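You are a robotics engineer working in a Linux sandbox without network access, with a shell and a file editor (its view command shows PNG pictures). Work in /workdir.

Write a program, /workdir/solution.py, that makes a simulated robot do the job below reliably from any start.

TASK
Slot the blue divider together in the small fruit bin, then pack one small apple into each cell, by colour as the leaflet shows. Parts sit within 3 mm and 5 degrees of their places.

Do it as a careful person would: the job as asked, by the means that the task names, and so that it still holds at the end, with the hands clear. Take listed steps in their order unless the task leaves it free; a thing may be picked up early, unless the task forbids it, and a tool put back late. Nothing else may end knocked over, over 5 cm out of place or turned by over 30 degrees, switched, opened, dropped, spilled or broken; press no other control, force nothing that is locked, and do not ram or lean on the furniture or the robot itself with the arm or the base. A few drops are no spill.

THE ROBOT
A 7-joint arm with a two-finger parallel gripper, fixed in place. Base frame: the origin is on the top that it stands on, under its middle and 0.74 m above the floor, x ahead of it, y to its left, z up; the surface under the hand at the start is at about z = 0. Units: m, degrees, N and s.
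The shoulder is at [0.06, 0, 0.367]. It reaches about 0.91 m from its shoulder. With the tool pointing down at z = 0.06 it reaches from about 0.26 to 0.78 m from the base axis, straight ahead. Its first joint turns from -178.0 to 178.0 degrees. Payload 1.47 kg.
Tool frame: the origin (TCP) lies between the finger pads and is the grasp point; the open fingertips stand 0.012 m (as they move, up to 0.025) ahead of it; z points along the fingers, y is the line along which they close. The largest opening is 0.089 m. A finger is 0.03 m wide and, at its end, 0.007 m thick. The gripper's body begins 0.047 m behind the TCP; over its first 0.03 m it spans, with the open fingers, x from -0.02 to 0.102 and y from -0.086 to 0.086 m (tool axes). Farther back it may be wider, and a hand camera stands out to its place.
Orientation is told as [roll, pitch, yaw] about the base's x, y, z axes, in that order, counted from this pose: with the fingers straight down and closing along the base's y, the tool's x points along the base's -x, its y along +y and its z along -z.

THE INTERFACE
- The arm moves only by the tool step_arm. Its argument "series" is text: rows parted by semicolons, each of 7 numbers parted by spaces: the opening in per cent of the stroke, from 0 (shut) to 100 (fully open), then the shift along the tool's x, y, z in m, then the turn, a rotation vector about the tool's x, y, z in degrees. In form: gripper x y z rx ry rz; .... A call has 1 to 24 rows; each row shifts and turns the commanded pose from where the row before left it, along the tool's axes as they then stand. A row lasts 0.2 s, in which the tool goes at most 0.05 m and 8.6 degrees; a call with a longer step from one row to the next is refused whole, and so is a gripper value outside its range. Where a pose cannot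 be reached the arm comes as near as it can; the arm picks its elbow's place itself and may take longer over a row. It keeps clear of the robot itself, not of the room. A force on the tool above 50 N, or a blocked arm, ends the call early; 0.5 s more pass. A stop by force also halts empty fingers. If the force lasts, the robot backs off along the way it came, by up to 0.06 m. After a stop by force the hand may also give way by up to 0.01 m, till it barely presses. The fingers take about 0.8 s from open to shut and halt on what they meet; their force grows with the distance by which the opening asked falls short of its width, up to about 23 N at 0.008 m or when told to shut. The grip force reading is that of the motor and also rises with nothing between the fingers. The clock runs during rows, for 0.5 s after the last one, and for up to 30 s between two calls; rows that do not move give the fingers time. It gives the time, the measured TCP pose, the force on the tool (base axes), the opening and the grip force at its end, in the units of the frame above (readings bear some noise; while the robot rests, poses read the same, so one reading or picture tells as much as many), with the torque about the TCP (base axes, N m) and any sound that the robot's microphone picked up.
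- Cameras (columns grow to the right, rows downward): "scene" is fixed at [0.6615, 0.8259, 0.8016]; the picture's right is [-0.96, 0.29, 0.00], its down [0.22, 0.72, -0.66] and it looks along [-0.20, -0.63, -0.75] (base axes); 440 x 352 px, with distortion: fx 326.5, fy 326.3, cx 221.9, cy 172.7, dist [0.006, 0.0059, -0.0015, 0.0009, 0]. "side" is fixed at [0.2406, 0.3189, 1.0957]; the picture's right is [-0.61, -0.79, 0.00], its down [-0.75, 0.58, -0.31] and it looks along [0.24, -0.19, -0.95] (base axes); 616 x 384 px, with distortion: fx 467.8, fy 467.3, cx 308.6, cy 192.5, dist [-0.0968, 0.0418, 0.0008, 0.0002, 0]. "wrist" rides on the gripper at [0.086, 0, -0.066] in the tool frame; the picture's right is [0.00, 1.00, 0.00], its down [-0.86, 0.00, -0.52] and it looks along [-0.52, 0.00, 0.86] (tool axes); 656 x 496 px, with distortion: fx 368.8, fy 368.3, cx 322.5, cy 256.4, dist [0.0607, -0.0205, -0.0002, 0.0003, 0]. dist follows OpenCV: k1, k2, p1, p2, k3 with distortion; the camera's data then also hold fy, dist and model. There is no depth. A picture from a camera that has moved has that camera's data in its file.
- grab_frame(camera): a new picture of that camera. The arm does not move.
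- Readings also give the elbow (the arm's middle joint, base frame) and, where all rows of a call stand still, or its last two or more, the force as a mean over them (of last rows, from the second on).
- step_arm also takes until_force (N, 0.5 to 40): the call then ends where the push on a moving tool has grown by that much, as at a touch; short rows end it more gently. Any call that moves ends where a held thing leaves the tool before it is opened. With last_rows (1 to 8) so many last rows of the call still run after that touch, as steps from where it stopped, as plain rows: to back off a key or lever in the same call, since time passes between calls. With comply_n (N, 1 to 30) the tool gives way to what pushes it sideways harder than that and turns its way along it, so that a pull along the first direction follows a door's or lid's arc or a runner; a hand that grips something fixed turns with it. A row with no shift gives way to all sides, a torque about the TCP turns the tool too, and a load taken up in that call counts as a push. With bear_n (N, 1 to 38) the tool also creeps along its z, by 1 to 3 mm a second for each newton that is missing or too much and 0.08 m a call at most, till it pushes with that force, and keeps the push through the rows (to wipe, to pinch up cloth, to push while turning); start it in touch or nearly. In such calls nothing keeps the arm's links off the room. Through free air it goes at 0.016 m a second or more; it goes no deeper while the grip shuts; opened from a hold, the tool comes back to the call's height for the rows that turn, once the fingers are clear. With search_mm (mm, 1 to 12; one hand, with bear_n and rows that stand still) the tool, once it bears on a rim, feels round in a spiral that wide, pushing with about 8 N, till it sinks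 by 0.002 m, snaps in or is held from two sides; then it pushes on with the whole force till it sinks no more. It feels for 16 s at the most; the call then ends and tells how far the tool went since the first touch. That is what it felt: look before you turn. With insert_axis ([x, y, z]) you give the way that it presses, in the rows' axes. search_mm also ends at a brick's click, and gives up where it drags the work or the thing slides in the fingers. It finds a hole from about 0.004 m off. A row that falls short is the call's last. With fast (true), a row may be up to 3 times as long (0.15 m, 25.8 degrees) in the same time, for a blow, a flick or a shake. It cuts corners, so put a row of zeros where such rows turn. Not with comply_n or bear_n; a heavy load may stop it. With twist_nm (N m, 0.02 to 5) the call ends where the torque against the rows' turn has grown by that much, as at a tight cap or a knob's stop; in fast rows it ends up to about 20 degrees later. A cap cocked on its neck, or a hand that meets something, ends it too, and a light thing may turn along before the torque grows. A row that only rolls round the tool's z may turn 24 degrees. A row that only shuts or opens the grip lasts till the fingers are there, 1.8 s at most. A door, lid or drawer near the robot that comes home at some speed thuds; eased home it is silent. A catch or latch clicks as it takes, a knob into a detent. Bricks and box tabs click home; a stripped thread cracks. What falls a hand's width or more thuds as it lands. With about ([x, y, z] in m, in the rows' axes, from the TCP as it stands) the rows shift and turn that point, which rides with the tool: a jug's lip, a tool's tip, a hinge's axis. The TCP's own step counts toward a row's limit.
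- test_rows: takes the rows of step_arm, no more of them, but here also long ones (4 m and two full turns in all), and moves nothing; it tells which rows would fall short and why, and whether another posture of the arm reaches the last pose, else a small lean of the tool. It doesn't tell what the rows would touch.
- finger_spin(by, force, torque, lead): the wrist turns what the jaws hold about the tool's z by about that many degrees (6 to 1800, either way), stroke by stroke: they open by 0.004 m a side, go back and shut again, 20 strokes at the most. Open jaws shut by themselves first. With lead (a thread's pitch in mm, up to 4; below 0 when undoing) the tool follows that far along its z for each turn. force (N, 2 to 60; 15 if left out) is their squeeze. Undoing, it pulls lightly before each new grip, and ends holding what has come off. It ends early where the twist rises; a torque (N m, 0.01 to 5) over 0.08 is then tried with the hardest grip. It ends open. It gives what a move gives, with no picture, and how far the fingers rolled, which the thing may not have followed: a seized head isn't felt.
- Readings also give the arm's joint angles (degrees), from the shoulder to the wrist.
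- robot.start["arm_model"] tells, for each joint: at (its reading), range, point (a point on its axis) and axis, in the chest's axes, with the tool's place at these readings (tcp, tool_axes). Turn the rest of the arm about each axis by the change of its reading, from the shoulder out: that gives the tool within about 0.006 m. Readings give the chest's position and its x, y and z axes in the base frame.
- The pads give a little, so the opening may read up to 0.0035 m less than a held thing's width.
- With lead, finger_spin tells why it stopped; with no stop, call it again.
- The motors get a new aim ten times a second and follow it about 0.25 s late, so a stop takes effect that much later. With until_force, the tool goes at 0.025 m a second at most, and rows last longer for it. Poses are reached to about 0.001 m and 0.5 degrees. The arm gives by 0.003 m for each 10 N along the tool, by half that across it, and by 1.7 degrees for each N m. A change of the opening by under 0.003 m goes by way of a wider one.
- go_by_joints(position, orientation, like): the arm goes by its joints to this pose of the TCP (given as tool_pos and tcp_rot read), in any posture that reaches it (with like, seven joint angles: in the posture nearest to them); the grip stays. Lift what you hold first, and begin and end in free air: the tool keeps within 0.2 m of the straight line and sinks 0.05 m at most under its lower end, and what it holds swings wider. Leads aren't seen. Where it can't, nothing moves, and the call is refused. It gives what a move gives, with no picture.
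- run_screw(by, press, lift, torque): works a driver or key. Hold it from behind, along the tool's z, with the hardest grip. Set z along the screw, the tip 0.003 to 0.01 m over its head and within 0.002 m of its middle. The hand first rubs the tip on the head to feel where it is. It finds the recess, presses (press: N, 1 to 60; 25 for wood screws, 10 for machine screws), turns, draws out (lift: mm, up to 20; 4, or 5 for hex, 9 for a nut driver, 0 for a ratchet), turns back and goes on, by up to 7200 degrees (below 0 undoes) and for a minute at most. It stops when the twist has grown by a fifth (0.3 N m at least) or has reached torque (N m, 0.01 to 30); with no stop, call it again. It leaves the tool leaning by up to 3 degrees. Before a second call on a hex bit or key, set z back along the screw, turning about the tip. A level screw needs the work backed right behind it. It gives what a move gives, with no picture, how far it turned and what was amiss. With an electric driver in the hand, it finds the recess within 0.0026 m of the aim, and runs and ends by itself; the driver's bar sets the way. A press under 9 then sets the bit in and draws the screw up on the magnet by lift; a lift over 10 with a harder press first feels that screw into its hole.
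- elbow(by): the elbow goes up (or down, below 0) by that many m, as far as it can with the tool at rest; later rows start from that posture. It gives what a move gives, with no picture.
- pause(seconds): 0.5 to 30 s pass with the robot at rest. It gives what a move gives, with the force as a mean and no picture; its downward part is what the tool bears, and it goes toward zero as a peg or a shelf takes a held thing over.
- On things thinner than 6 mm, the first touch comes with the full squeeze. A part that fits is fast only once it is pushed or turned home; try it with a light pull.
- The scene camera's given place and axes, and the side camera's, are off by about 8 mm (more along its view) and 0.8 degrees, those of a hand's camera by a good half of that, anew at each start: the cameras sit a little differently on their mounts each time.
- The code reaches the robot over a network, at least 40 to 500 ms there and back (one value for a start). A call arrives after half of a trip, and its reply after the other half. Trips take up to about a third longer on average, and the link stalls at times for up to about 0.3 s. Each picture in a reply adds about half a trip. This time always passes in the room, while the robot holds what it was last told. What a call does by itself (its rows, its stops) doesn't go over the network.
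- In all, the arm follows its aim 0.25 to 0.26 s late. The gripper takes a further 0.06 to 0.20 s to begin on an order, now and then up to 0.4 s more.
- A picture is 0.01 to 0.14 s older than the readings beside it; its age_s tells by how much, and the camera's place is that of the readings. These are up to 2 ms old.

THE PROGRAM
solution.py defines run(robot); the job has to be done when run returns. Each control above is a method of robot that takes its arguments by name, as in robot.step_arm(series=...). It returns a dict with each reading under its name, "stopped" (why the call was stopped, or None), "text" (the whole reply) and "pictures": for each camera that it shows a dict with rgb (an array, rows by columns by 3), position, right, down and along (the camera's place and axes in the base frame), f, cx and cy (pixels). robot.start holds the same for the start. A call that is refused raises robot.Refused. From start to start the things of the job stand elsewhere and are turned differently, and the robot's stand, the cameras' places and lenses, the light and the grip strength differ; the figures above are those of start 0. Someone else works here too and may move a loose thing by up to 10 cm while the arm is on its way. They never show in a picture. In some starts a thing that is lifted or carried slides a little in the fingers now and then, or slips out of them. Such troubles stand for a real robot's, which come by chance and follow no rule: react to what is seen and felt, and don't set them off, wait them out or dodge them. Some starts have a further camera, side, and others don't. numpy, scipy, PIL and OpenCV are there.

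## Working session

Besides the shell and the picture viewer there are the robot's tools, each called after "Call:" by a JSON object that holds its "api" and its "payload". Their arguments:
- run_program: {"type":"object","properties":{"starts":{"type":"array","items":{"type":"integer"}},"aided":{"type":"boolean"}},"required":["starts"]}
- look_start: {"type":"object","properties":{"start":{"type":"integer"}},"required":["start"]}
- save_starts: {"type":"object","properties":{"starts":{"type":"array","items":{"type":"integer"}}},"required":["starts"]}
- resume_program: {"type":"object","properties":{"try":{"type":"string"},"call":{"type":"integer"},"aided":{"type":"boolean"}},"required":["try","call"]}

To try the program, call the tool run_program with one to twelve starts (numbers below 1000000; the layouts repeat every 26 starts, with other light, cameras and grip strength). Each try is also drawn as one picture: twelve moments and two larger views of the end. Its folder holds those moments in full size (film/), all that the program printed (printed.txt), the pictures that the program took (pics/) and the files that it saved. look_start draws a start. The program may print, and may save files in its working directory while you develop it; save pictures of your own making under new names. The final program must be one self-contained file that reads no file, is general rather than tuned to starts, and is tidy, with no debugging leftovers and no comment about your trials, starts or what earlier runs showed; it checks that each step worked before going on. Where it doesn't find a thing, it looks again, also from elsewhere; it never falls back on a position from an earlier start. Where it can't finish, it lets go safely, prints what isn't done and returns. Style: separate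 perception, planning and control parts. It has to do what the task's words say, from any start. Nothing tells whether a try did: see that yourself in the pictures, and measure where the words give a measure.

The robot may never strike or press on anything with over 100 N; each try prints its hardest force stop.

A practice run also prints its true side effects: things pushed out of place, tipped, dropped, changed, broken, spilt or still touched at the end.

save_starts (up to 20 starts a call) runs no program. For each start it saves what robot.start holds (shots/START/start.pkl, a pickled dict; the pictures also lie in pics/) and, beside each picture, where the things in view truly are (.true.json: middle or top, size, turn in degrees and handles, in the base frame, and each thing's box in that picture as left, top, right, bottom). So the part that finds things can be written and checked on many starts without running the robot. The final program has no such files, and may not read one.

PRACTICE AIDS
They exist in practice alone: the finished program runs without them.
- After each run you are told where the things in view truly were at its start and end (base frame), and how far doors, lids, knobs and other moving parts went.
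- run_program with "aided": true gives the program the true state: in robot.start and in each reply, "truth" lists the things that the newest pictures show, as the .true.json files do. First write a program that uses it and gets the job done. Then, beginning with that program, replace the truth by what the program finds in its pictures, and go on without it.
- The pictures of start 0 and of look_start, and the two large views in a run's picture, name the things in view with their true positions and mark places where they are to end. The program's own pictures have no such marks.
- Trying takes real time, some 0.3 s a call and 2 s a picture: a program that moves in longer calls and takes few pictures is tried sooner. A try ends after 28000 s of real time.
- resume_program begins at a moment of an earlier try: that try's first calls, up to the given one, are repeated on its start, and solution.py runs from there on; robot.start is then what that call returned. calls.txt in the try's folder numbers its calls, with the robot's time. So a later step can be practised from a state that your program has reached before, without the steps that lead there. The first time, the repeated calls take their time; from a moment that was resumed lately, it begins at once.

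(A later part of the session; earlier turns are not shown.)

```bash
cd /workdir && cat src/20_plan.py | sed -n 1,330p
```

```text
# ======================================================================================
# Planning
# ======================================================================================

SHOULDER = np.array([0.06, 0.0])
OPEN = 0.089
CAMERA_PLACE = np.array([0.086, 0.0, -0.066])
TRAVEL_HEIGHT = 0.14
MARGIN = 0.010

STRIP_GRIP_DEPTH = 0.024      # how far the fingertips reach down a strip
STRIP_OPENING = 0.034
APPLE_IN_HAND = 0.013         # how far an apple's middle is ahead of the TCP
APPLE_OPENING = 0.070
CELL_OPENING = 0.058


class Grasp(namedtuple("Grasp", "pose in_hand opening bend", defaults=[np.zeros(3)])):
    """How to take a thing: the tool's pose, the thing's pose in the tool, the opening, and the
    shift that the thing needs before it can go straight up."""

    @property
    def near(self):
        """The pose on the way in that is just clear of the thing."""
        return self.pose.shifted(-0.045 * self.pose.R[:, 2])

    @property
    def high(self):
        return self.near.at_height(self.pose.p[2] + 0.09)

    @property
    def lift(self):
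        return way_up(self.bend)

    @property
    def poses(self):
        return [self.pose, self.near, self.high, *[self.pose.shifted(by) for by in self.lift[::2]]]


def fingertip(opening):
    """How far the fingertips stand ahead of the TCP."""
    return float(np.interp(opening, [0.0, 0.018, 0.036, 0.062, OPEN], [0.0247, 0.0252, 0.0245, 0.0206, 0.0124]))


def tool_axes(yaw, lean=(0.0, 0.0, 0.0)):
    """The tool pointing down at a yaw, then leaned by a level rotation vector."""
    return turn_by(lean) @ turn("z", yaw) @ TOOL_DOWN


def azimuth(point):
    return bearing(point[:2] - SHOULDER)


def in_work_area(points):
    return (points[..., 0] > -0.2) & (np.abs(np.linalg.norm(points[..., :2], axis=-1) - 0.6) < 0.44)


def to_polar(pose):
    """Azimuth, radius, height, wrist turn and the two parts of the lean, as the shoulder sees them."""
    around = azimuth(pose.p)
    axis = np.cross(-UP, pose.R[:, 2])
    lean = axis * np.degrees(np.arccos(np.clip(-pose.R[2, 2], -1, 1))) / max(np.linalg.norm(axis), 1e-9)
    yaw = Pose(pose.p, turn_by(-lean) @ pose.R @ TOOL_DOWN).heading
    return np.array([around, np.linalg.norm(pose.p[:2] - SHOULDER), pose.p[2], wrap(180 + around - yaw),
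                     *(lean @ turn("z", around))[:2]])


def wrist_turn(pose):
    """About how far the last joint is turned from its middle."""
    return wrap(180 + azimuth(pose.p) - bearing(pose.R[:, 1]) + 90)


def from_polar(polar):
    around, radius, z, wrist, lean_x, lean_y = polar
    axes = turn("z", around)
    place = np.append(SHOULDER, z) + radius * axes[:, 0]
    return Pose(place, tool_axes(180 + around - wrist, axes @ [lean_x, lean_y, 0]))


def ready_pose(near):
    """A pose in the open air, not far round from the one given."""
    around, _, _, wrist, _, _ = to_polar(near)
    return from_polar([around, 0.36, 0.36, 90 * np.sign(wrist), 0, 0])


def way_up(bend):
    """Shifts that lead a thing out of its place, the last one clear of everything."""
    return np.array([bend, [*bend[:2], 0.045], [*bend[:2], 0.095 + bend[2] / 2]])


def polyline(corners):
    """Points along straight lines from the origin through the corners."""
    return np.vstack([np.linspace(a, b, 5) for a, b in zip([np.zeros(3), *corners], corners)])


def finger_boxes(opening):
    tip, half = fingertip(opening), opening / 2
    parts = [(0.015, 0.0066, tip - 0.042, tip),                   # plate
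             (0.0075, 0.0137, tip - 0.042, tip - 0.0085),         # rib on its back
             (0.018, 0.020, -0.047, tip - 0.042)]                 # knuckle
    return ([((-x, half, z0), (x, half + thick, z1)) for x, thick, z0, z1 in parts]
            + [((-x, -half - thick, z0), (x, -half, z1)) for x, thick, z0, z1 in parts])


def body_boxes(opening):
    span = float(np.interp(opening, [0.0, 0.034, OPEN], [0.045, 0.053, 0.087]))
    return [((-0.020, -span, -0.085), (0.020, span, -0.047)),     # linkage
            ((-0.040, -0.065, -0.160), (0.040, 0.065, -0.075)),   # housing
            ((0.068, -0.020, -0.105), (0.104, 0.020, -0.055)),    # camera
            ((0.040, -0.020, -0.160), (0.122, 0.020, -0.082)),    # its back and bracket
            ((-0.075, -0.030, -0.170), (-0.040, 0.030, -0.090)),  # box on the other side
            ((-0.050, -0.050, -0.300), (0.050, 0.050, -0.160))]   # wrist


def box_points(boxes):
    return np.vstack([grid(*[np.linspace(a, b, 2 + int((b - a) / 0.04)) for a, b in zip(*box)]) for box in boxes])


@functools.lru_cache
def finger_edges(opening):
    return np.vstack([grid(*np.array([low, high]).T[:2], np.linspace(low[2], high[2], 12))
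                      for low, high in finger_boxes(opening)])


def finger_room(pose, opening, cell):
    """How far the fingers keep from the walls of a cell, with the tool's pose in the bin's frame."""
    points, gaps = pose.apply(finger_edges(opening)), []
    for axis, side in itertools.product((0, 1), SIDES):
        if cell[axis] == side:
            wall, top = BIN_INNER[axis], BIN_RIM
        else:
            wall, top = (2 * side * cell[axis] + 1) * GROOVES[axis] - STRIP_THICKNESS / 2, BIN_FLOOR + STRIP_HEIGHT
        gaps.append(np.maximum(wall - side * points[:, axis], points[:, 2] - top).min())
    return min(gaps)


def hand_room(poses, opening, clutter):
    """How far the hand keeps from the table and from the clutter's points in all of the poses."""
    clutter = clutter[np.linalg.norm(clutter - poses[0].p, axis=1) < 0.16]
    points = np.vstack([pose.local(clutter) for pose in poses] + [[9, 9, 9]])
    gaps = [box_distance(points, box).min() for box in finger_boxes(opening) + body_boxes(opening)]
    return min(*gaps, poses[0].apply(finger_edges(opening))[:, 2].min())


def strip_hold(offset=0.0, lean=0.0):
    """The pose in the tool of a strip that is held by its top edge, off its middle and leaning along it."""
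    reach = STRIP_GRIP_DEPTH / 2
    hand = Pose(np.array([offset, 0, reach]), turn("y", lean) @ TOOL_DOWN) @ upright(0, 0, reach - fingertip(0), 0)
    return hand.inverse() @ upright(0, 0, STRIP_GRIP_DEPTH - STRIP_HEIGHT / 2, 0)


def between_posts(in_hand):
    """Whether fingers that hold a strip so keep clear of the rack's posts, even if they lean across it."""
    along, _, up = in_hand.local(finger_edges(0)).T
    return np.abs(along[up + STRIP_HEIGHT / 2 < RACK_POST_HEIGHT + 0.01]).max() < RACK_POSTS[0] - 0.004


def corner_chords(bin_pose):
    """Frames on the bin's rim whose x runs across a corner and whose y points out of the bin."""
    return [bin_pose @ upright(*sides * (BIN_INNER - 0.04), BIN_RIM, bearing(sides) - 90)
            for sides in grid(SIDES, SIDES)]


def apple_hold(lean, offset=0.0):
    """The pose in the tool of an upright apple that is held with the tool leaning."""
    return Pose(np.array([offset, 0, APPLE_IN_HAND + 0.0001 * abs(lean)]), (turn("y", lean) @ TOOL_DOWN).T)


class Kinematics:
    """The arm's joints for tool poses, with the elbow kept upright."""

    LOW = np.array([-170, -110, -45, 30, -150, -85, -162])
    HIGH = np.array([170, 112, 45, 177, 150, 170, 162])
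    EASE = np.array([1, 1, 0.3, 1, 1, 1, 1])

    def __init__(self, start):
        model, chest = start["arm_model"], np.array(start["chest position"], float)
        self.at = np.array(model["at"], float)
        self.points = np.array(model["point"], float) + chest
        self.axes = unit(np.array(model["axis"], float))
        self.tool = Pose(np.array(model["tcp"], float) + chest, np.array(model["tool_axes"], float).T)

    def forward(self, joints):
        """For rows of joint angles: the tool's place and axes, and each joint's point and axis."""
        R, t = np.tile(np.eye(3), (len(joints), 1, 1)), np.zeros((len(joints), 3))
        points, axes = [], []
        for i in range(7):
            points.append(R @ self.points[i] + t)
            axes.append(R @ self.axes[i])
            R = R @ Rotation.from_rotvec(np.radians(joints[:, i:i + 1] - self.at[i]) * self.axes[i]).as_matrix()
            t = points[-1] - R @ self.points[i]
        return R @ self.tool.p + t, R @ self.tool.R, np.stack(points, 1), np.stack(axes, 1)

    def solve(self, poses):
        """Joint angles for each pose, whether they reach it within range, and the joints' points."""
        p, R = np.array([pose.p for pose in poses]), np.array([pose.R for pose in poses])
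        polar = np.array([to_polar(pose) for pose in poses])
        far = np.clip((polar[:, 1] - 0.3) / 0.45, 0, 1)
        zero = np.zeros(len(poses))
        joints = np.column_stack([polar[:, 0], 70 * far - 10, zero, 155 - 85 * far, zero, 45 + zero, polar[:, 3]])
        for _ in range(25):
            place, axes, points, lines = self.forward(joints)
            error = np.hstack([p - place, 0.2 * Rotation.from_matrix(R @ axes.transpose(0, 2, 1)).as_rotvec()])
            J = np.concatenate([np.cross(lines, place[:, None] - points), 0.2 * lines], -1) * self.EASE[:, None]
            step = np.linalg.solve(J @ J.transpose(0, 2, 1) + 2e-5 * np.eye(7), J @ error[..., None])[..., 0]
            step = np.degrees(step) * self.EASE
            joints += step * np.minimum(1, 20 / (np.abs(step).max(1, keepdims=True) + 1e-9))
        reached = (np.linalg.norm(error, axis=1) < 0.0005) & ((joints > self.LOW) & (joints < self.HIGH)).all(1)
        return joints, reached & (np.abs(polar[:, 3]) < 165), points


class Planner:
    """Chooses poses and routes that the arm reaches and that keep it off the room."""

    def __init__(self, start):
        self.kinematics = Kinematics(start)
        self.leaflet = None
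        self.leaflet_margin = 0.0
        self.tried = []

    def room_distance(self, points):
        distance = np.minimum.reduce([box_distance(points, box) for box in (PLATE, POLE, COLUMN)])
        return np.minimum(distance, self.leaflet_distance(points))

    def leaflet_distance(self, points):
        """How far the points keep from the leaflet and from the unseen room behind it."""
        lean = np.radians(LEAFLET_LEAN)
        top = LEAFLET_SHEET * np.cos(lean)
        if self.leaflet is None:
            return np.maximum(points[..., 2] - top, 0.45 - np.hypot(points[..., 0], points[..., 1]))
        x, y, z = np.moveaxis(self.leaflet.local(points), -1, 0)
        sides = [np.abs(x) - LEAFLET_WIDTH / 2, z - top, y - LEAFLET_DEPTH, z * np.sin(lean) - y * np.cos(lean)]
        return np.minimum(np.maximum.reduce(sides) - self.leaflet_margin, LEAFLET_DEPTH - 0.05 - y)

    def room_corners(self):
        corners = grid(*np.array(PLATE).T)
        if self.leaflet is None:
            return corners
        sheet = grid(LEAFLET_WIDTH * np.array([-0.5, 0.5]), np.linspace(0, LEAFLET_SHEET, 12))
        return np.vstack([corners, self.leaflet.apply(on_sheet(sheet))])

    def clearance(self, poses, opening, load=None, travelling=False, floor=LOW_THINGS):
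        """For each pose, how far the hand, its load and the forearm keep from things; -1 if out of reach."""
        _, reached, joints = self.kinematics.solve(poses)
        fingers, body = box_points(finger_boxes(opening)), box_points(body_boxes(opening))
        corners = self.room_corners()
        corners = np.array([pose.local(corners) for pose in poses])
        if load is not None:
            fingers = np.vstack([fingers, load])
        fingers, body = (np.array([pose.apply(part) for pose in poses]) for part in (fingers, body))
        forearm = joints[:, 4:5] + np.linspace(0, 1, 6)[:, None] * (joints[:, 3:4] - joints[:, 4:5])
        gaps = [self.room_distance(fingers), self.room_distance(body), self.leaflet_distance(forearm) - 0.06,
                forearm[..., 2] - 0.06 - LOW_THINGS, body[..., 2] - floor + MARGIN]
        gaps += [box_distance(corners, box) for box in finger_boxes(opening) + body_boxes(opening)]
        if travelling:
            gaps.append(fingers[..., 2] - LOW_THINGS)
        return np.where(reached, np.min([gap.min(1) for gap in gaps], axis=0), -1.0)

    def route(self, start, goal, opening, load=None):
        """Poses that lead from start to goal: round the shoulder, higher or closer in where needed."""
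        ends = to_polar(start), to_polar(goal)
        needed = min(2 * MARGIN, self.clearance([start, goal], opening, load, True).clip(0.004).min() - 0.002)
        best = None
        for height, widest in sorted(itertools.product((0, 0.19, 0.25, 0.35), (1, 0.6, 0.5, 0.42, 0.35)),
                                     key=lambda way: way[0] + 1 - way[1]):
            keys = [ends[0]]
            for end in ends:
                key = end.copy()
                key[1], key[2] = np.clip(end[1], 0.3 if height else 0, widest), max(end[2], height)
                key[4:] *= end[1] <= widest
                keys.append(key)
            path = self.polar_path(keys + [ends[1]])
            gap = self.clearance(path[min(1, len(path) - 1):], opening, load, True).min()
            if gap >= needed:
                return path
            if best is None or gap > best[0]:
                best = gap, path
        if best[0] < 0:
            raise OutOfReach("no clear way for the arm was found")
        return best[1]

    @staticmethod
    def polar_path(keys):
        path = []
        for a, b in zip(keys, keys[1:]):
            d = np.abs(b - a)
            length = np.linalg.norm([np.radians(d[0]) * max(a[1], b[1]), d[1], d[2]])
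            angle = np.hypot((b[0] - a[0]) - (b[3] - a[3]), np.hypot(d[4], d[5]) + np.radians(d[0]) * 40)
            count = int(np.ceil(max(length / 0.042, angle / 7.5) - 1e-6))
            path += [from_polar(a + (b - a) * k / count) for k in range(1, count + 1)]
        return path or [from_polar(keys[-1])]

    def posture(self, pose):
        """The joint angles for the pose with the elbow upright."""
        return self.kinematics.solve([pose])[0][0]

    def can_swing(self, joints, other_joints):
        places, axes, _, _ = self.kinematics.forward(np.linspace(joints, other_joints, 9))
        return self.clearance([Pose(*pair) for pair in zip(places, axes)], OPEN, travelling=True).min() > MARGIN

    def cheapest(self, purpose, options, opening, load=None, travelling=False, margin=MARGIN, floor=LOW_THINGS):
        """Of (cost, poses, result) options, the result of the cheapest whose poses are all clear."""
        options = sorted(options, key=lambda option: option[0])
        for first in range(0, len(options), 60):
            batch = options[first:first + 60]
            gaps = self.clearance([pose for _, poses, _ in batch for pose in poses], opening, load, travelling, floor)
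            parts = np.split(gaps, np.cumsum([len(poses) for _, poses, _ in batch])[:-1])
            for part, (_, _, result) in zip(parts, batch):
                if part.min() >= margin:
                    return result
        raise OutOfReach("no way to %s was found" % purpose)

    @staticmethod
    def can(plan, *arguments):
        try:
            plan(*arguments)
        except OutOfReach:
            return False
        return True

    def view_pose(self, target, distance, near, facing=UP, lean_cost=0.03, turn_cost=0.012, opening=OPEN, load=None):
        """A pose, like near if it can be, whose camera sees the target squarely, clear of the fingers."""
        sight = np.array([-np.sin(np.radians(22)), 0.0, np.cos(np.radians(22))])
        leans = [np.zeros(3)] + [size * turn("z", way)[:, 0] for size in (11, 22, 33) for way in range(0, 360, 30)]
        wrists = np.append(np.arange(-150, 151, 30), to_polar(near)[3])
        options = []
        for wrist, lean in itertools.product(wrists, leans):
            yaw = 180 + azimuth(target) - wrist
            R = tool_axes(yaw, turn("z", yaw) @ lean)
            pose = Pose(target - R @ (CAMERA_PLACE + distance * sight), R)
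```

```bash
cd /workdir && cat src/20_plan.py | sed -n 330,600p; cat src/90_dev.py
```

```text
            pose = Pose(target - R @ (CAMERA_PLACE + distance * sight), R)
            slant = np.degrees(np.arccos(np.clip(-facing @ R @ sight, -1, 1)))
            line = target + np.linspace(0.03, 0.15, 9)[:, None] * (R @ -sight)
            hidden = max(0.0, APPLE_RADIUS - box_distance(line, PLATE).min()) / 0.005
            cramped = max(0.0, 0.27 - np.linalg.norm(pose.apply([0, 0, -0.28])[:2] - SHOULDER)) / 0.03
            cost = ((slant / 12) ** 2 + hidden + cramped
                    + lean_cost * np.linalg.norm(lean) + turn_cost * abs(wrist - wrists[-1]))
            options.append((cost, [pose], pose))
        return self.cheapest("look at it", options, opening, load, True, 2 * MARGIN)

    def past_plate(self, points, margin, bends):
        """The first of the bends with which a thing's way up keeps its points off the plate; or None."""
        return next((bend for bend in bends
                     if box_distance(points + polyline(way_up(bend))[:, None], PLATE).min() > margin), None)

    def times_tried(self, pose):
        """How many of the grasps so far were like this one."""
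        return sum(level_distance(pose.p, other.p) < 0.02 and np.trace(pose.R.T @ other.R) > 2.92
                   for other in self.tried)

    def option(self, cost, grasp):
        """The grasp as an option to choose from; it costs more each time that it has been tried."""
        return cost + 3 * self.times_tried(grasp.pose), grasp.poses, grasp

    def slide_past_plate(self, strip):
        """The shift along itself that a strip needs before it can go up past the plate."""
        slides = [by * side * strip.pose.R[:, 0] + min(by, 0.005) * UP
                  for by in np.arange(0, 0.13, 0.005) for side in SIDES]
        bend = self.past_plate(strip.pose.apply(strip_face(strip.kind)), 0.006, slides)
        if bend is None:
            raise OutOfReach("the strip is under the plate")
        return bend

    def strip_grasp(self, strip, target):
        """How to take a strip from the rack so that it can be put at the target.

        To reach far, the tool leans along the strip or grips a long one off its middle. It leans
        across the strip only where that is not enough.
        """
        bend, options = self.slide_past_plate(strip), []
        hinge = strip.pose.apply([0, 0, STRIP_HEIGHT / 2]) - STRIP_GRIP_DEPTH * UP
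        offsets = (0, -0.025, 0.025, -0.047, 0.047) if strip.kind == "long" else (0,)
        for offset, along in itertools.product(offsets, range(-36, 37, 6)):
            in_hand = strip_hold(offset, along)
            if not between_posts(in_hand) or not self.can(self.strip_placing, in_hand, strip.kind, target):
                continue
            for half_turn, across in itertools.product((0, 180), range(-40, 41, 2)):
                leaning = upright(*hinge, strip.pose.heading + half_turn) @ rolled(across)
                pose = leaning @ upright(0, 0, STRIP_GRIP_DEPTH - STRIP_HEIGHT / 2, 0) @ in_hand.inverse()
                if across * (pose.R[:2, 1] @ (hinge[:2] - SHOULDER)) < 0:
                    continue
                grasp = Grasp(pose, in_hand, STRIP_OPENING, bend)
                cost = 4 * abs(across) + abs(along) + 500 * abs(offset) + 0.02 * abs(wrist_turn(pose))
                options.append(self.option(cost, grasp))
        return self.cheapest("take the strip", options, STRIP_OPENING, floor=RACK_FLOOR + STRIP_HEIGHT)

    def scoop_grasp(self, strip, target, clutter):
        """How to take a stray strip by its top edge.

        One finger goes under that edge, and rolls the strip up about the other edge as it closes.
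        """
        roll, bend, options = roll_of(strip.pose), self.slide_past_plate(strip), []
        for offset in (0, -0.02, 0.02, -0.06, 0.06) if strip.kind == "long" else (0,):
            in_hand = strip_hold(offset)
            if not self.can(self.strip_placing, in_hand, strip.kind, target):
                continue
            for half_turn, rise in itertools.product((0, 180), range(0, 46, 5)):
                pose = strip.pose @ rolled(-rise, -STRIP_HEIGHT / 2) @ upright(0, 0, 0, half_turn) @ in_hand.inverse()
                grasp = Grasp(pose, in_hand, 0.016 + 2 * STRIP_HEIGHT * np.sin(np.radians(rise)), bend)
                room = hand_room([pose, grasp.near], grasp.opening, clutter) if roll - rise < 56 else 0.0
                if room > 0.002:
                    cost = 0.1 * rise + 100 * abs(offset) + 0.01 * abs(wrist_turn(pose)) - 1000 * min(room, 0.008)
                    options.append(self.option(cost, grasp))
        return self.cheapest("take the strip by its top edge", options, APPLE_OPENING, floor=0.02)

    def edge_grasp(self, strip, clutter):
        """How to take a stray strip from above, between its two long edges."""
        level, bend, options = strip.pose @ rolled(-roll_of(strip.pose)), self.slide_past_plate(strip), []
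        corners = strip.pose.apply(strip_corners(strip.kind))
        offsets = np.linspace(-1, 1, 13) * (STRIP_LENGTH[strip.kind] / 2 - 0.02)
        for offset, half_turn, across, along in itertools.product(offsets, (0, 180), range(-30, 31, 5), (0, -20, 20)):
            hand = level @ upright(offset, 0, 0, half_turn) @ Pose(np.zeros(3), turn("x", across) @ TOOL_DOWN)
            _, wide, deep = hand.local(corners).max(0)
            opening = 2 * wide + 0.009
            tip = hand @ upright(0, 0, deep - STRIP_THICKNESS, 0) @ Pose(np.zeros(3), turn("y", along))
            clear = tip @ upright(0, 0, -fingertip(opening) - 0.015 * abs(np.sin(np.radians(along))), 0)
            pose = clear @ upright(0, 0, 0.008, 0)
            grasp = Grasp(pose, pose.inverse() @ strip.pose, opening, bend)
            below = hand_room([clear], opening, clutter)
            beside = hand_room([clear @ upright(0, 0, -0.01, 0), grasp.near], opening, clutter) if below > 0 else 0.0
            if beside > 0.002:
                cost = (0.1 * abs(across) + 0.3 * abs(along) + 40 * abs(offset) + 0.01 * abs(wrist_turn(pose))
                        - 3000 * min(below, 0.003) - 1500 * min(beside, 0.007))
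                options.append(self.option(cost / 2, grasp))
        return self.cheapest("take the strip by its edges", options, CELL_OPENING, floor=0.02)

    def freeing_shift(self, strip, clutter):
        """A short way to drag a stray strip, past no obstacle, to where it can be taken by its edges."""
        def obstacles(shift):
            along, over, across = strip.pose.shifted(shift).local(clutter).T
            return np.sum((over > STRIP_THICKNESS) & (np.abs(along) < STRIP_LENGTH[strip.kind] / 2)
                          & (np.abs(across) < STRIP_HEIGHT / 2))

        for length, way in itertools.product((0.04, 0.02), range(0, 360, 90)):
            shift = length * turn("z", strip.pose.heading + way)[:, 0]
            if max(map(obstacles, polyline([shift]))) > obstacles(0):
                continue
            with contextlib.suppress(OutOfReach):
                hand = self.dragging(strip.pose.p, shift)
                if hand_room([hand, hand.shifted(shift)], 0.0, clutter) > 0:
                    self.edge_grasp(strip._replace(pose=strip.pose.shifted(0.8 * shift)), clutter)
                    return shift
        raise OutOfReach("no way to get at the strip was found")

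    def corner_placing(self, strip, in_hand, bin_pose, target, clutter):
        """The tool's pose that lays the held stray strip over a corner of the bin, ready to be scooped up."""
        options, roll = [], roll_of(strip.pose)
        corners = strip_corners(strip.kind)
        for chord in corner_chords(bin_pose):
            held, flat = (chord.shifted(-rolled(by).apply(corners)[:, 2].min() * UP) @ rolled(by) for by in (roll, 90))
            pose = held @ in_hand.inverse()
            over_rim = clutter[clutter[:, 2] > chord.p[2] + 0.001]
            room = box_distance(flat.local(over_rim), (corners.min(0), corners.max(0)))
            if self.can(self.scoop_grasp, Strip(strip.kind, flat), target, clutter):
                cost = 0.01 * abs(wrist_turn(pose)) - 300 * room.min(initial=0.02)
                options.append((cost, [pose, pose.shifted(0.11 * UP)], pose))
        return self.cheapest("lay the strip down", options, CELL_OPENING, in_hand.apply(strip_face(strip.kind)))

    def strip_placing(self, in_hand, kind, *targets):
        """The tool's pose that puts the held strip at one of the targets, either way round."""
        poses = [target @ upright(0, 0, 0, half_turn) @ in_hand.inverse()
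                 for target in targets for half_turn in (0, 180)]
        options = [(abs(wrist_turn(pose)), [pose, pose.shifted(0.11 * UP)], pose) for pose in poses]
        return self.cheapest("set the strip down", options, STRIP_OPENING, in_hand.apply(strip_corners(kind)))

    def pressing(self, edge):
        """The tool's pose with the shut fingertips on a frame's origin, across its x."""
        options = []
        for quarter_turn, lean in itertools.product((90, -90), range(-30, 31, 10)):
            R = edge.R @ turn("y", lean) @ turn("z", quarter_turn) @ TOOL_DOWN
            pose = Pose(edge.p - fingertip(0) * R[:, 2] + 0.007 * abs(np.sin(np.radians(lean))) * UP, R)
            options.append((abs(lean) + 0.02 * abs(wrist_turn(pose)), [pose, pose.shifted(0.05 * UP)], pose))
        return self.cheapest("press on it", options, 0.0, floor=0.02)

    def dragging(self, spot, shift):
        """The tool's pose with the shut fingertips on the spot, their narrow sides facing along the shift."""
        return self.pressing(upright(*spot, bearing(shift) + 90))

    def apple_grasp(self, apple, others, fixtures, bin_pose, cell):
        """How to take an apple so that it can be set into the cell.

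        The fingers close across the apple's narrow side and between its neighbours if they can.
        """
        neighbours = np.array([other.middle for other in others] + [[9, 9, 9]])
        fixtures = fixtures[np.linalg.norm(fixtures - apple.middle, axis=1) < 0.07]
        holds = [(lean, 0) for lean in range(-35, 36, 5)] + [(lean, -0.008) for lean in (-10, -15, -20)]
        options = []
        for lean, offset in holds:
            in_hand = apple_hold(lean, offset)
            if not self.can(self.apple_placing, in_hand, bin_pose, cell):
                continue
            for yaw in range(0, 360, 10):
                pose = upright(*apple.middle, yaw) @ in_hand.inverse()
                back = unit(1e-6 - pose.R[:, 2] * [1, 1, 0])
                bends = [by * (back + slope * UP) for slope in (1, 0.4) for by in np.arange(0, 0.049, 0.004)]
                bend = self.past_plate(apple.middle, APPLE_RADIUS + 0.003, bends)
                if bend is None:
                    continue
                grasp = Grasp(pose, in_hand, APPLE_OPENING, bend)
                ways = (([grasp.near.p - pose.p], APPLE_OPENING), (grasp.lift[:2], 2 * APPLE_RADIUS))
                gap = min(box_distance(pose.local(neighbours - polyline(way)[:, None]), box).min()
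                          for way, opening in ways for box in finger_boxes(opening)) - APPLE_RADIUS
                if len(fixtures):
                    gap = min(gap, hand_room([pose, grasp.near], APPLE_OPENING, fixtures))
                cost = (0.25 * abs(lean) + 400 * abs(offset) + 100 * bend[2] + 1000 * max(0, 0.008 - gap)
                        + 300 * np.ptp(apple.outline @ pose.R[:2, 1]) + 0.012 * abs(wrist_turn(pose)))
                options.append(self.option(cost, grasp))
        with contextlib.suppress(OutOfReach):
            return self.cheapest("take the apple", options, APPLE_OPENING)
        return self.cheapest("take the apple", options, APPLE_OPENING, margin=MARGIN / 2)

    def cell_grasp(self, apple, bin_pose, source, cell):
        """How to take an apple that lies in the source cell, so that it can be set into the cell.

        The fingers come down between it and the walls, and draw it to their middle as they close.
        """
        place, options = bin_pose.local(apple.middle), []
        for lean in range(-15, 16, 5):
            if not self.can(self.apple_placing, apple_hold(lean), bin_pose, cell):
                continue
            for yaw, share in itertools.product(range(0, 360, 10), (0, 0.4, 0.7, 1)):
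                local = upright(*(place + share * (cell_middle(source) - place)), yaw) @ apple_hold(lean).inverse()
                offset, aside, _ = local.local(place)
                spare = finger_room(local, CELL_OPENING, source)
                needed = np.abs(apple.outline @ (bin_pose @ local).R[:2, 1]).max() + abs(aside) - CELL_OPENING / 2
                wider = np.clip((spare + needed) / 2, None, spare - 0.001)
                if wider > -0.002 and abs(offset) < 0.009:
                    pose = bin_pose @ local
                    grasp = Grasp(pose, apple_hold(lean, offset), CELL_OPENING + 2 * wider)
                    cost = 1000 * (needed - spare) + 200 * abs(offset) + 0.2 * abs(lean) + 0.005 * abs(wrist_turn(pose))
                    options.append(self.option(cost, grasp))
        return self.cheapest("take the apple again", options, APPLE_OPENING)

    def apple_placing(self, in_hand, bin_pose, cell):
        """The tool's pose that sets the held apple into the cell, and how wide the fingers may open there."""
        options = []
        for yaw in range(0, 360, 5):
            local = upright(*cell_middle(cell), yaw) @ in_hand.inverse()
            spare = finger_room(local, CELL_OPENING, cell)
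            if spare > -0.001:
                pose = bin_pose @ local
                options.append((0.01 * abs(wrist_turn(pose)) - 1000 * spare, [pose, pose.shifted(0.11 * UP)],
                                (pose, CELL_OPENING + 2 * spare)))
        return self.cheapest("put the apple in", options, CELL_OPENING)


def strip_relief(push, torque, kind, over_ribs):
    """A small move, in a strip's own axes, that frees it of what it meets on its way down; or None.

    The push and the torque act on its middle. An end may meet the bin's rim, or lower down the
    ribs of its groove, whose bevels then push it the right way.
    """
    resting_end = -np.sign(torque[1]) * (abs(torque[1]) > 0.15)
    if abs(push[0]) > 2.6:
        return upright(0.001 * np.sign(push[0]), 0, 0, 0)
    if not resting_end:
        return None
    if over_ribs:
        return upright(-0.0015 * resting_end, 0, 0, 0)
    if abs(torque[2]) < 0.05:
        raise Setback("an end of the strip stands beside its groove")
    aside = 0.001 * np.sign(torque[2])
    return upright(0, resting_end * aside / 2, 0, np.degrees(aside / STRIP_LENGTH[kind]))


def is_perched(apple):
    return apple.middle[2] > BIN_FLOOR + APPLE_MIDDLE + 0.015


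def next_apple_move(plan, cells, packed, off_middle):
    """The cell that an apple is to come from (None: from outside) and its cell; None if all is done."""
    free = [cell for cell in cells if cell not in packed]
    for cell, apple in packed.items():
        homes = [home for home in free if plan[home] == apple.colour]
        if is_perched(apple) and free:
            return cell, (homes + free)[0]
        if apple.colour != plan[cell] and homes:
            return cell, homes[0]
        if cell in off_middle:
            return cell, cell
    if free:
        return None, free[0]
    if any(apple.colour != plan[cell] for cell, apple in packed.items()):
        raise Unfinished("apples of the wrong colour fill each other's cells")
    return None




# ---- development hooks (not part of the final file) ----
np.set_printoptions(precision=4, suppress=True, linewidth=200)
_log = open("log.txt", "w")
_state = {"calls": 0, "t": 0}


def note(*a):
    print("[%d %.0fs]" % (_state["calls"], _state["t"]), *a, file=_log, flush=True)


def _truth_offset(p):
    d = [p - t["centre"] for t in _state.get("truth", []) if t["name"] == "small apple"]
    return 1000 * min(d, key=np.linalg.norm) if d else None


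class _Spy:
    def __init__(self, robot):
        self._r = robot; self.start = robot.start; self.Refused = robot.Refused; self._last = robot.start

    def __getattr__(self, name):
        f = getattr(self._r, name)

        def call(**kw):
            r = f(**kw); _state["calls"] += 1
            if "tool_pos" in r:
                self._last = r; _state["t"] = r["time"]
                if r["stopped"] and "as much as was asked" not in r["stopped"]: note("  STOP", r["stopped"][:150])
                extra = [l for l in r["text"].split("\n") if "sound" in l or "short" in l or "hear" in l]
                if extra: note("  TEXT", extra)
            if "truth" in r:
                _state["truth"] = r["truth"]; _state["all"] = r["truth"] + _state.get("all", [])[:200]
            if name == "grab_frame" and "truth" in r and self._last["gripper_width"] < 0.06:
                P = Pose(np.array(self._last["tool_pos"]), Rotation.from_euler("xyz", self._last["tcp_rot"], degrees=True).as_matrix() @ TOOL_DOWN)
                for t in r["truth"]:
                    if ("apple" in t["name"] or "divider" in t["name"]) and np.linalg.norm(P.local(t["centre"])) < 0.04:
                        note("  truth in hand", P.local(t["centre"]), "tilt", t["tilt"])
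            return r
        return call


def _score():
    T = _state.get("truth", [])
    b = [t for t in T if t["name"] == "small fruit bin"]
    if not b: return
    B = upright(*b[0]["centre"][:2], 0, b[0]["yaw"])
    inb = lambda t: (np.abs(B.local(t["centre"])[:2]) < BIN_OUTER).all()
    st = [(round(1000 * min(np.linalg.norm(B.local(t["centre"]) - s.pose.p) for s in SLOTS), 1), t["tilt"]) for t in T if "divider" in t["name"] and inb(t)]
    ap = [(round(1000 * min(level_distance(B.local(t["centre"]), cell_middle(c)) for c in CELLS), 1), t["tilt"]) for t in T if t["name"] == "small apple" and inb(t)]
    note("!! SCORE strips", len(st), max([s[0] for s in st] or [0]), "tilt", max([s[1] for s in st] or [0]), "apples", len(ap), sorted(float(a[0]) for a in ap)[-3:], "tilts", sorted(a[1] for a in ap)[-2:])


_run = run


def run(robot):
    import traceback
    try:
        _run(_Spy(robot))
        _score()
    except Exception:
        note(traceback.format_exc()); print("CRASH", traceback.format_exc()[-600:])
```

```bash
cd /workdir && cat src/10_see.py | sed -n 1,360p
```

```text
# ======================================================================================
# Perception
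# ======================================================================================

DBG, SIZES = [], []  # DEV
Strip = namedtuple("Strip", "kind pose stray", defaults=[False])   # stray: not standing in the rack
Apple = namedtuple("Apple", "colour middle outline")   # outline: level offsets from the middle


def colour_mask(rgb, colour):
    r, g, b = np.moveaxis(np.asarray(rgb, np.float32) + 1.0, -1, 0)
    if colour == "orange":
        return (g > 0.40 * r) & (g < 0.77 * r + 25 * (r > 250)) & (b < 0.62 * g) & (b < 0.45 * r) & (r > 60)
    if colour == "red":
        return (g < 0.52 * r) & (b > 0.62 * g) & (b < 0.6 * r) & (r > 45)
    if colour == "yellow":
        not_orange = (g > 0.75 * r + 22 * (r > 250)) | ((g > 0.49 * r + 0.84 * b) & (g > 0.64 * r))
        return not_orange & (g < 1.12 * r) & (b < 0.57 * g) & (r > 75)
    if colour == "green":
        return (g > 1.12 * r) & (b < 0.6 * g) & (g > 55)
    if colour == "blue":
        deep = (b > 1.9 * r) & (b > 1.45 * g) & (b > 40)
        return deep | ((b > 1.25 * r) & (b > 1.25 * g) & (g > 0.96 * r) & (b > 125))
    if colour == "bluish":
        return ((b > 1.3 * r + 3) & (b > 1.3 * g + 3)) | colour_mask(rgb, "blue")
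    raise ValueError(colour)


class View:
    """A picture with its camera. A mount is the camera's error: a shift and a turn in its axes."""

    def __init__(self, picture, mount=None):
        self.rgb = np.asarray(picture["rgb"], np.float32)
        self.smooth = cv2.GaussianBlur(self.rgb, (0, 0), 0.8)
        self.size = np.array(self.rgb.shape[1::-1])
        self.focal = np.array([picture["f"], picture.get("fy", picture["f"])], float)
        self.centre = np.array([picture["cx"], picture["cy"]], float)
        self.distortion = np.array(picture.get("dist", np.zeros(5)), float)
        axes = np.column_stack([picture["right"], picture["down"], picture["along"]])
        self.told = Pose(np.array(picture["position"], float), Rotation.from_matrix(axes).as_matrix())
        self.set_mount(np.zeros(6) if mount is None else mount)
        self._masks = {}

    def set_mount(self, mount):
        self.camera = self.told @ Pose(mount[:3], turn_by(mount[3:]))

    def mask(self, colour):
        if colour not in self._masks:
            self._masks[colour] = colour_mask(self.smooth, colour)
        return self._masks[colour]

    def project(self, points):
        seen = self.camera.local(points)
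        x, y = np.moveaxis(np.clip(seen[..., :2] / np.maximum(seen[..., 2:], 1e-4), -1.5, 1.5), -1, 0)
        k1, k2, p1, p2, k3 = self.distortion
        rr = x * x + y * y
        gain = 1 + rr * (k1 + rr * (k2 + rr * k3))
        bent = [x * gain + 2 * p1 * x * y + p2 * (rr + 2 * x * x),
                y * gain + 2 * p2 * x * y + p1 * (rr + 2 * y * y)]
        return np.stack(bent, -1) * self.focal + self.centre

    def rays(self, pixels):
        flat = (np.asarray(pixels, float).reshape(-1, 1, 2) - self.centre) / self.focal
        straight = cv2.undistortPoints(flat, np.eye(3), self.distortion)[:, 0]
        return unit(np.column_stack([straight, np.ones(len(straight))])) @ self.camera.R.T

    def on_level(self, pixels, z):
        """Where the pixels' rays meet the height z; far away for rays that never do."""
        rays = self.rays(pixels)
        return self.camera.p + rays * ((z - self.camera.p[2]) / np.minimum(rays[:, 2:], -1e-3))

    def inside(self, pixels, margin=0):
        return ((pixels >= margin) & (pixels <= self.size - 1 - margin)).all(-1)

    def unbent(self, points):
        """Where the points would be in a picture without distortion."""
        seen = self.camera.local(points)
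        return self.focal * seen[..., :2] / np.maximum(seen[..., 2:], 1e-4)

    def plate(self):
        """The part of the picture that the robot's plate may take up."""
        rows, columns = np.arange(0, self.size[1], 4), np.arange(0, self.size[0], 4)
        pixels = grid(rows, columns)[:, ::-1] + 1.5
        gaps = [box_distance(self.on_level(pixels, z), PLATE) for z in np.linspace(PLATE[0][2], PLATE[1][2], 5)]
        gaps = np.min(gaps, axis=0).reshape(len(rows), len(columns))
        return cv2.resize(gaps, tuple(self.size.tolist())) < 0.008

    def pixels_per_metre(self, point):
        return self.focal[0] / max(self.camera.local(point)[2], 1e-3)

    def share(self, colour, points):
        """The share of the points in view that show the colour; None if most are out of view."""
        pixels = self.project(points)
        seen = self.inside(pixels)
        return float(sample(self.mask(colour), pixels[seen]).mean()) if seen.mean() > 0.5 else None


def sample(image, pixels):
    return map_coordinates(np.asarray(image, np.float32), [pixels[..., 1], pixels[..., 0]],
                           order=1, mode="nearest")


def blobs(mask, least_area):
    """The pixels of each connected patch of the mask, largest first."""
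    _, labels, stats, _ = cv2.connectedComponentsWithStats(mask.astype(np.uint8))
    areas = stats[1:, cv2.CC_STAT_AREA]
    return [np.argwhere(labels == i + 1)[:, ::-1].astype(float)
            for i in np.argsort(-areas) if areas[i] >= least_area]


def find_edges(view, channel, pixels, normals, reach, least_step):
    """Where the channel falls most steeply along each normal, and whether that is a clear edge."""
    offsets = np.arange(-reach - 1, reach + 1.01, 0.25)
    lines = pixels[:, None] + offsets[None, :, None] * normals[:, None]
    profile = sample(channel, lines)
    fall = profile[:, :-8] - profile[:, 8:]
    best = fall.argmax(1)
    rows = np.arange(len(best))
    near = np.abs(np.arange(fall.shape[1]) - best[:, None]) <= 6
    weight = np.maximum(fall - 0.6 * fall[rows, best][:, None], 0) * near + 1e-9
    offset = (weight * offsets[4:-4]).sum(1) / weight.sum(1)
    clear = (view.inside(lines, 1).all(1) & (fall[rows, best] > least_step)
             & (best > 0) & (best < fall.shape[1] - 1))
    return pixels + offset[:, None] * normals, clear


def main_axis(points):
    return np.linalg.svd(points - points.mean(0), full_matrices=False)[2][0]


class Outline:
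    """The outline of a patch of pixels, to be compared with that of a convex shape.

    Where the patch meets the picture's border or a hidden part, the shape may go on.
    """

    def __init__(self, view, pixels, hidden, grow=0.0):
        self.view = view
        angles = np.arange(72) * np.pi / 36
        self.directions = np.column_stack([np.cos(angles), np.sin(angles)])
        seen = view.inside(pixels, 2) & (sample(cv2.dilate(hidden.astype(np.uint8), np.ones((9, 9))), pixels) == 0)
        extent = pixels @ self.directions.T
        self.extent = extent.max(0) + grow
        self.extremes = pixels[extent.argmax(0)]
        self.known = extent[~seen].max(0, initial=-np.inf) < self.extent - 6
        border = np.vstack([pixels[seen][::1 + seen.sum() // 100], self.extremes[:1]])
        self.border = view.unbent(view.camera.p + view.rays(border))

    def errors(self, corners):
        """By how many pixels the shape reaches past the patch, in each direction."""
        over = (self.view.project(corners) @ self.directions.T).max(0) - self.extent
        return np.where(self.known, over, np.minimum(over, 0))

    def border_errors(self, corners):
        """By how many pixels some of the patch's pixels lie outside the shape."""
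        shape = self.view.unbent(corners)
        hull = shape[cv2.convexHull(shape.astype(np.float32), returnPoints=False)[:, 0]]
        normals = unit((np.roll(hull, -1, 0) - hull)[:, ::-1] * [1, -1])
        return ((self.border[:, None] - hull) * normals).sum(-1).max(1)


# ---- the bin -------------------------------------------------------------------------

def spot_bin(view):
    """The bin's rough pose from its orange outline, or None."""
    mask = cv2.morphologyEx(view.mask("orange").astype(np.uint8), cv2.MORPH_OPEN, np.ones((3, 3)))
    divider = view.mask("blue") | view.mask("red") | view.mask("yellow") | view.mask("green")
    filled = cv2.morphologyEx(mask, cv2.MORPH_CLOSE, np.ones((15, 15))).astype(bool)
    best = None
    for pixels in blobs(mask.astype(bool) | (filled & divider), 600)[:2]:
        outline = Outline(view, pixels, view.plate, 0.5)
        middle = view.on_level(pixels.mean(0), BIN_RIM)[0]
        scale = view.pixels_per_metre(middle)
        for heading in range(0, 180, 30):
            fit = least_squares(
                lambda v: outline.errors(upright(v[0], v[1], 0, v[2]).apply(bin_corners())) / scale,
                [middle[0], middle[1], heading], loss="cauchy", f_scale=0.004, x_scale=[0.01, 0.01, 5])
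            if np.median(np.abs(fit.fun)) < 0.012 and (best is None or fit.cost < best.cost):
                best = fit
    return None if best is None else upright(best.x[0], best.x[1], 0, best.x[2])


def align_on_bin(view, bin_pose):
    """The mount of a fixed camera that puts the bin, whose pose is known, where the view shows it."""
    seen = spot_bin(view)
    if seen is None:
        return np.zeros(6)
    pixels = view.project(turned_like(seen, bin_pose).apply(bin_corners()))

    def errors(mount):
        view.set_mount(mount)
        off = view.project(bin_pose.apply(bin_corners())) - pixels
        return np.append(off.ravel() / 2, mount / ([0.01] * 3 + [0.8] * 3))

    return least_squares(errors, np.zeros(6), x_scale=[0.01] * 3 + [0.8] * 3).x


def rim_edges(view, pose, reach):
    """The rim's edges that face the camera cleanly, found near where the pose puts them.

    Gives the points in the bin's frame, the axis that each one's edge fixes, the pixels found,
    the edges' normals in the picture, and how many points were looked for.
    """
    eye = pose.local(view.camera.p)
    r, g, b = np.moveaxis(view.rgb, -1, 0)
    kinds = [(BIN_OUTER, BIN_RIM - 0.0003, r - b, 0.0, 25), (BIN_INNER, BIN_RIM + 0.0003, -g, 0.03, 15)]
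    found, sought, lit = [], 0, view.smooth[..., 0] > 70
    kinds = kinds if reach <= 4 else kinds[:1]
    for (half, z, channel, inset, step), axis, side in itertools.product(kinds, (0, 1), SIDES):
        if side * eye[axis] > half[axis] - inset:
            continue
        points = np.full((40, 3), z)
        points[:, axis] = side * half[axis]
        points[:, 1 - axis] = np.linspace(-0.9, 0.9, 40) * half[1 - axis]
        pixels = view.project(pose.apply(points))
        along = unit(view.project(pose.apply(points + 0.001 * np.eye(3)[1 - axis])) - pixels + 1e-9)
        outward = view.project(pose.apply(points + 0.001 * side * np.eye(3)[axis])) - pixels
        normals = unit(outward - (outward * along).sum(1, keepdims=True) * along + 1e-9)
        edges, clear = find_edges(view, channel, pixels, normals, reach, step)
        clear &= sample(view.mask("orange"), edges - 2.5 * normals) > 0.5
        sought += (view.inside(pixels, 8) & (sample(lit, pixels) > 0.5)).sum()
        found.append((points[clear], np.full(clear.sum(), axis), edges[clear], normals[clear]))
    return [np.concatenate(part) for part in zip(*found)] + [sought]


def rim_errors(view, pose, edges):
    points, _, pixels, normals, _ = edges
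    return ((view.project(pose.apply(points)) - pixels) * normals).sum(1)


def rim_is_matched(view, pose, edges):
    good = np.abs(rim_errors(view, pose, edges)) < 1.0
    return good.sum() > 0.55 * edges[4] and min((good & (edges[1] == axis)).sum() for axis in (0, 1)) >= 12


def bin_is_there(view, pose):
    """Whether what the view shows of the rim is where the pose puts it."""
    edges = rim_edges(view, pose, 4)
    good = np.abs(rim_errors(view, pose, edges)) < 2.5
    return good.sum() >= max(12, 0.3 * edges[4])


def fit_bin(view, guess):
    """The bin's exact pose from a guess that is a few millimetres off at most, or None."""
    v = np.array([guess.p[0], guess.p[1], guess.heading])

    def pose_of(v):
        return upright(v[0], v[1], guess.p[2], v[2])

    for reach in (12, 6, 3, 3):
        edges = rim_edges(view, pose_of(v), reach)
        start = v
        v = least_squares(lambda v: np.append(rim_errors(view, pose_of(v), edges), (v - start) / [0.01, 0.01, 4]),
                          v, loss="cauchy", f_scale=reach / 6, x_scale=[0.001, 0.001, 0.4]).x
    return pose_of(v) if rim_is_matched(view, pose_of(v), edges) else None


def calibrate_on_bin(views, guess):
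    """The bin's pose and the hand camera's mount from several views of the bin, or None."""
    v = np.array([guess.p[0], guess.p[1], 0.0, guess.heading, 0, 0, 0, 0, 0, 0])
    spread = np.array([1, 1, 0.0002, 100] + [0.005] * 3 + [0.6] * 3)
    prior = v.copy()

    def mounted(v):
        for view in views:
            view.set_mount(v[4:])
        return upright(*v[:4])

    def errors(v):
        pose = mounted(v)
        return np.concatenate([rim_errors(view, pose, e) for view, e in zip(views, edges)] + [(v - prior) / spread])

    for reach in (24, 14, 8, 3, 3):
        pose = mounted(v)
        edges = [rim_edges(view, pose, reach) for view in views]
        v = least_squares(errors, v, loss="cauchy", f_scale=reach / 6,
                          x_scale=[0.001] * 3 + [0.3] + [0.001] * 3 + [0.2] * 3).x
    pose = mounted(v)
    if all(rim_is_matched(view, pose, e) for view, e in zip(views, edges)):
        return pose, v[4:]
    return None


# ---- the leaflet ---------------------------------------------------------------------

def saturation(rgb):
    return 1 - (rgb.min(-1) + 8) / (rgb.max(-1) + 8)


def sheet_samples():
    """Points of the leaflet that are printed in colour, and points close by them that are blank."""
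    square = np.array([place for place in grid(*[[-1, -0.5, 0, 0.5, 1]] * 2) if np.abs(place).max() == 1])
    pictures = ([(middle, SKETCH_SIDES) for middle in SKETCHES]
                + [(CLOSE_UP, np.diag(CLOSE_UP_HALF)), (PLAN, np.diag(PLAN_HALF))])
    printed = np.vstack([middle + size * square @ sides for middle, sides in pictures for size in (0.45, 0.88)])
    near = np.vstack([middle + 1.14 * square @ sides for middle, sides in pictures])
    margins = np.vstack([grid([-0.204, 0.204], np.linspace(0.02, 0.29, 10)),
                         grid(np.linspace(-0.19, 0.19, 14), [0.146, 0.243]), grid(np.linspace(0.08, 0.19, 5), [0.29])])
    return on_sheet(printed), on_sheet(np.vstack([near, margins]))


class LeafletMatch:
    """How much places (x, y, heading) look like the leaflet: colour in its pictures, paper between."""

    def __init__(self, view):
        self.view = view
        colourful = np.clip((saturation(view.smooth) - 0.18) / 0.2, 0, 1)
        paper = (1 - colourful) * (view.smooth.max(-1) > 70)
        self.parts = list(zip(sheet_samples(), (colourful, paper)))

    def scores(self, places, every=1):
        c, s = np.cos(np.radians(places[:, 2:])), np.sin(np.radians(places[:, 2:]))
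        score = 1.0
        for points, image in self.parts:
            x, y, z = points[::every].T
            world = np.stack([places[:, :1] + c * x - s * y, places[:, 1:2] + s * x + c * y, z + 0 * c], -1)
            pixels = self.view.project(world)
            score = score * np.where(self.view.inside(pixels), sample(image, pixels), 0.4).mean(1)
        return score


def spot_leaflet(view, around, reach):
    """The leaflet's pose within reach of a point, facing the robot's side, or None."""
    match = LeafletMatch(view)
    steps = np.arange(-reach, reach + 0.001, 0.025)
    places = grid(around[0] + steps, around[1] + steps, np.arange(-180, 180, 10))
    facing = wrap(places[:, 2] + 90 - bearing(places.T))
    places = places[(np.abs(facing) < 70) & (np.hypot(places[:, 0], places[:, 1]) > 0.3)]
    if len(places) == 0:
        return None
    scores = np.concatenate([match.scores(part, 5) for part in np.array_split(places, 1 + len(places) // 1000)])
    scale = np.array([0.01, 0.01, 3.0])
    fits = [minimize(lambda v: -match.scores((v * scale)[None])[0], place / scale, method="Nelder-Mead",
                     options={"initial_simplex": place / scale + np.vstack([np.zeros(3), np.eye(3)]), "xatol": 0.02})
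            for place in places[np.argsort(-scores)[:8]]]
    best = min(fits, key=lambda fit: fit.fun)
    x, y, heading = best.x * scale
    return upright(x, y, 0, heading) if -best.fun > 0.36 else None


def sheet_colour(view, leaflet, place, radius):
    """The apple colour that is printed at a place on the leaflet, or None."""
    points = leaflet.apply(on_sheet(place + radius * grid(*[np.linspace(-0.7, 0.7, 5)] * 2)))
    shares = {colour: view.share(colour, points) or 0.0 for colour in APPLE_COLOURS}
    colour = max(shares, key=shares.get)
    return colour if shares[colour] > 0.5 else None


def read_leaflet(view, leaflet):
    """The colour for each (column, row) of the picture "from above" and the colours' order; or None."""
    pitch = CELL_PITCH * PLAN_HALF / BIN_OUTER
    plan = {cell: sheet_colour(view, leaflet, PLAN + pitch * cell, 0.005) for cell in CELLS}
    if None in plan.values():
        return None
    icons = [sheet_colour(view, leaflet, np.array(place), 0.007) for place in STEP_ICONS]
    return plan, list(dict.fromkeys([colour for colour in icons if colour] + list(APPLE_COLOURS)))


def behind_leaflet(view, leaflet, point):
```

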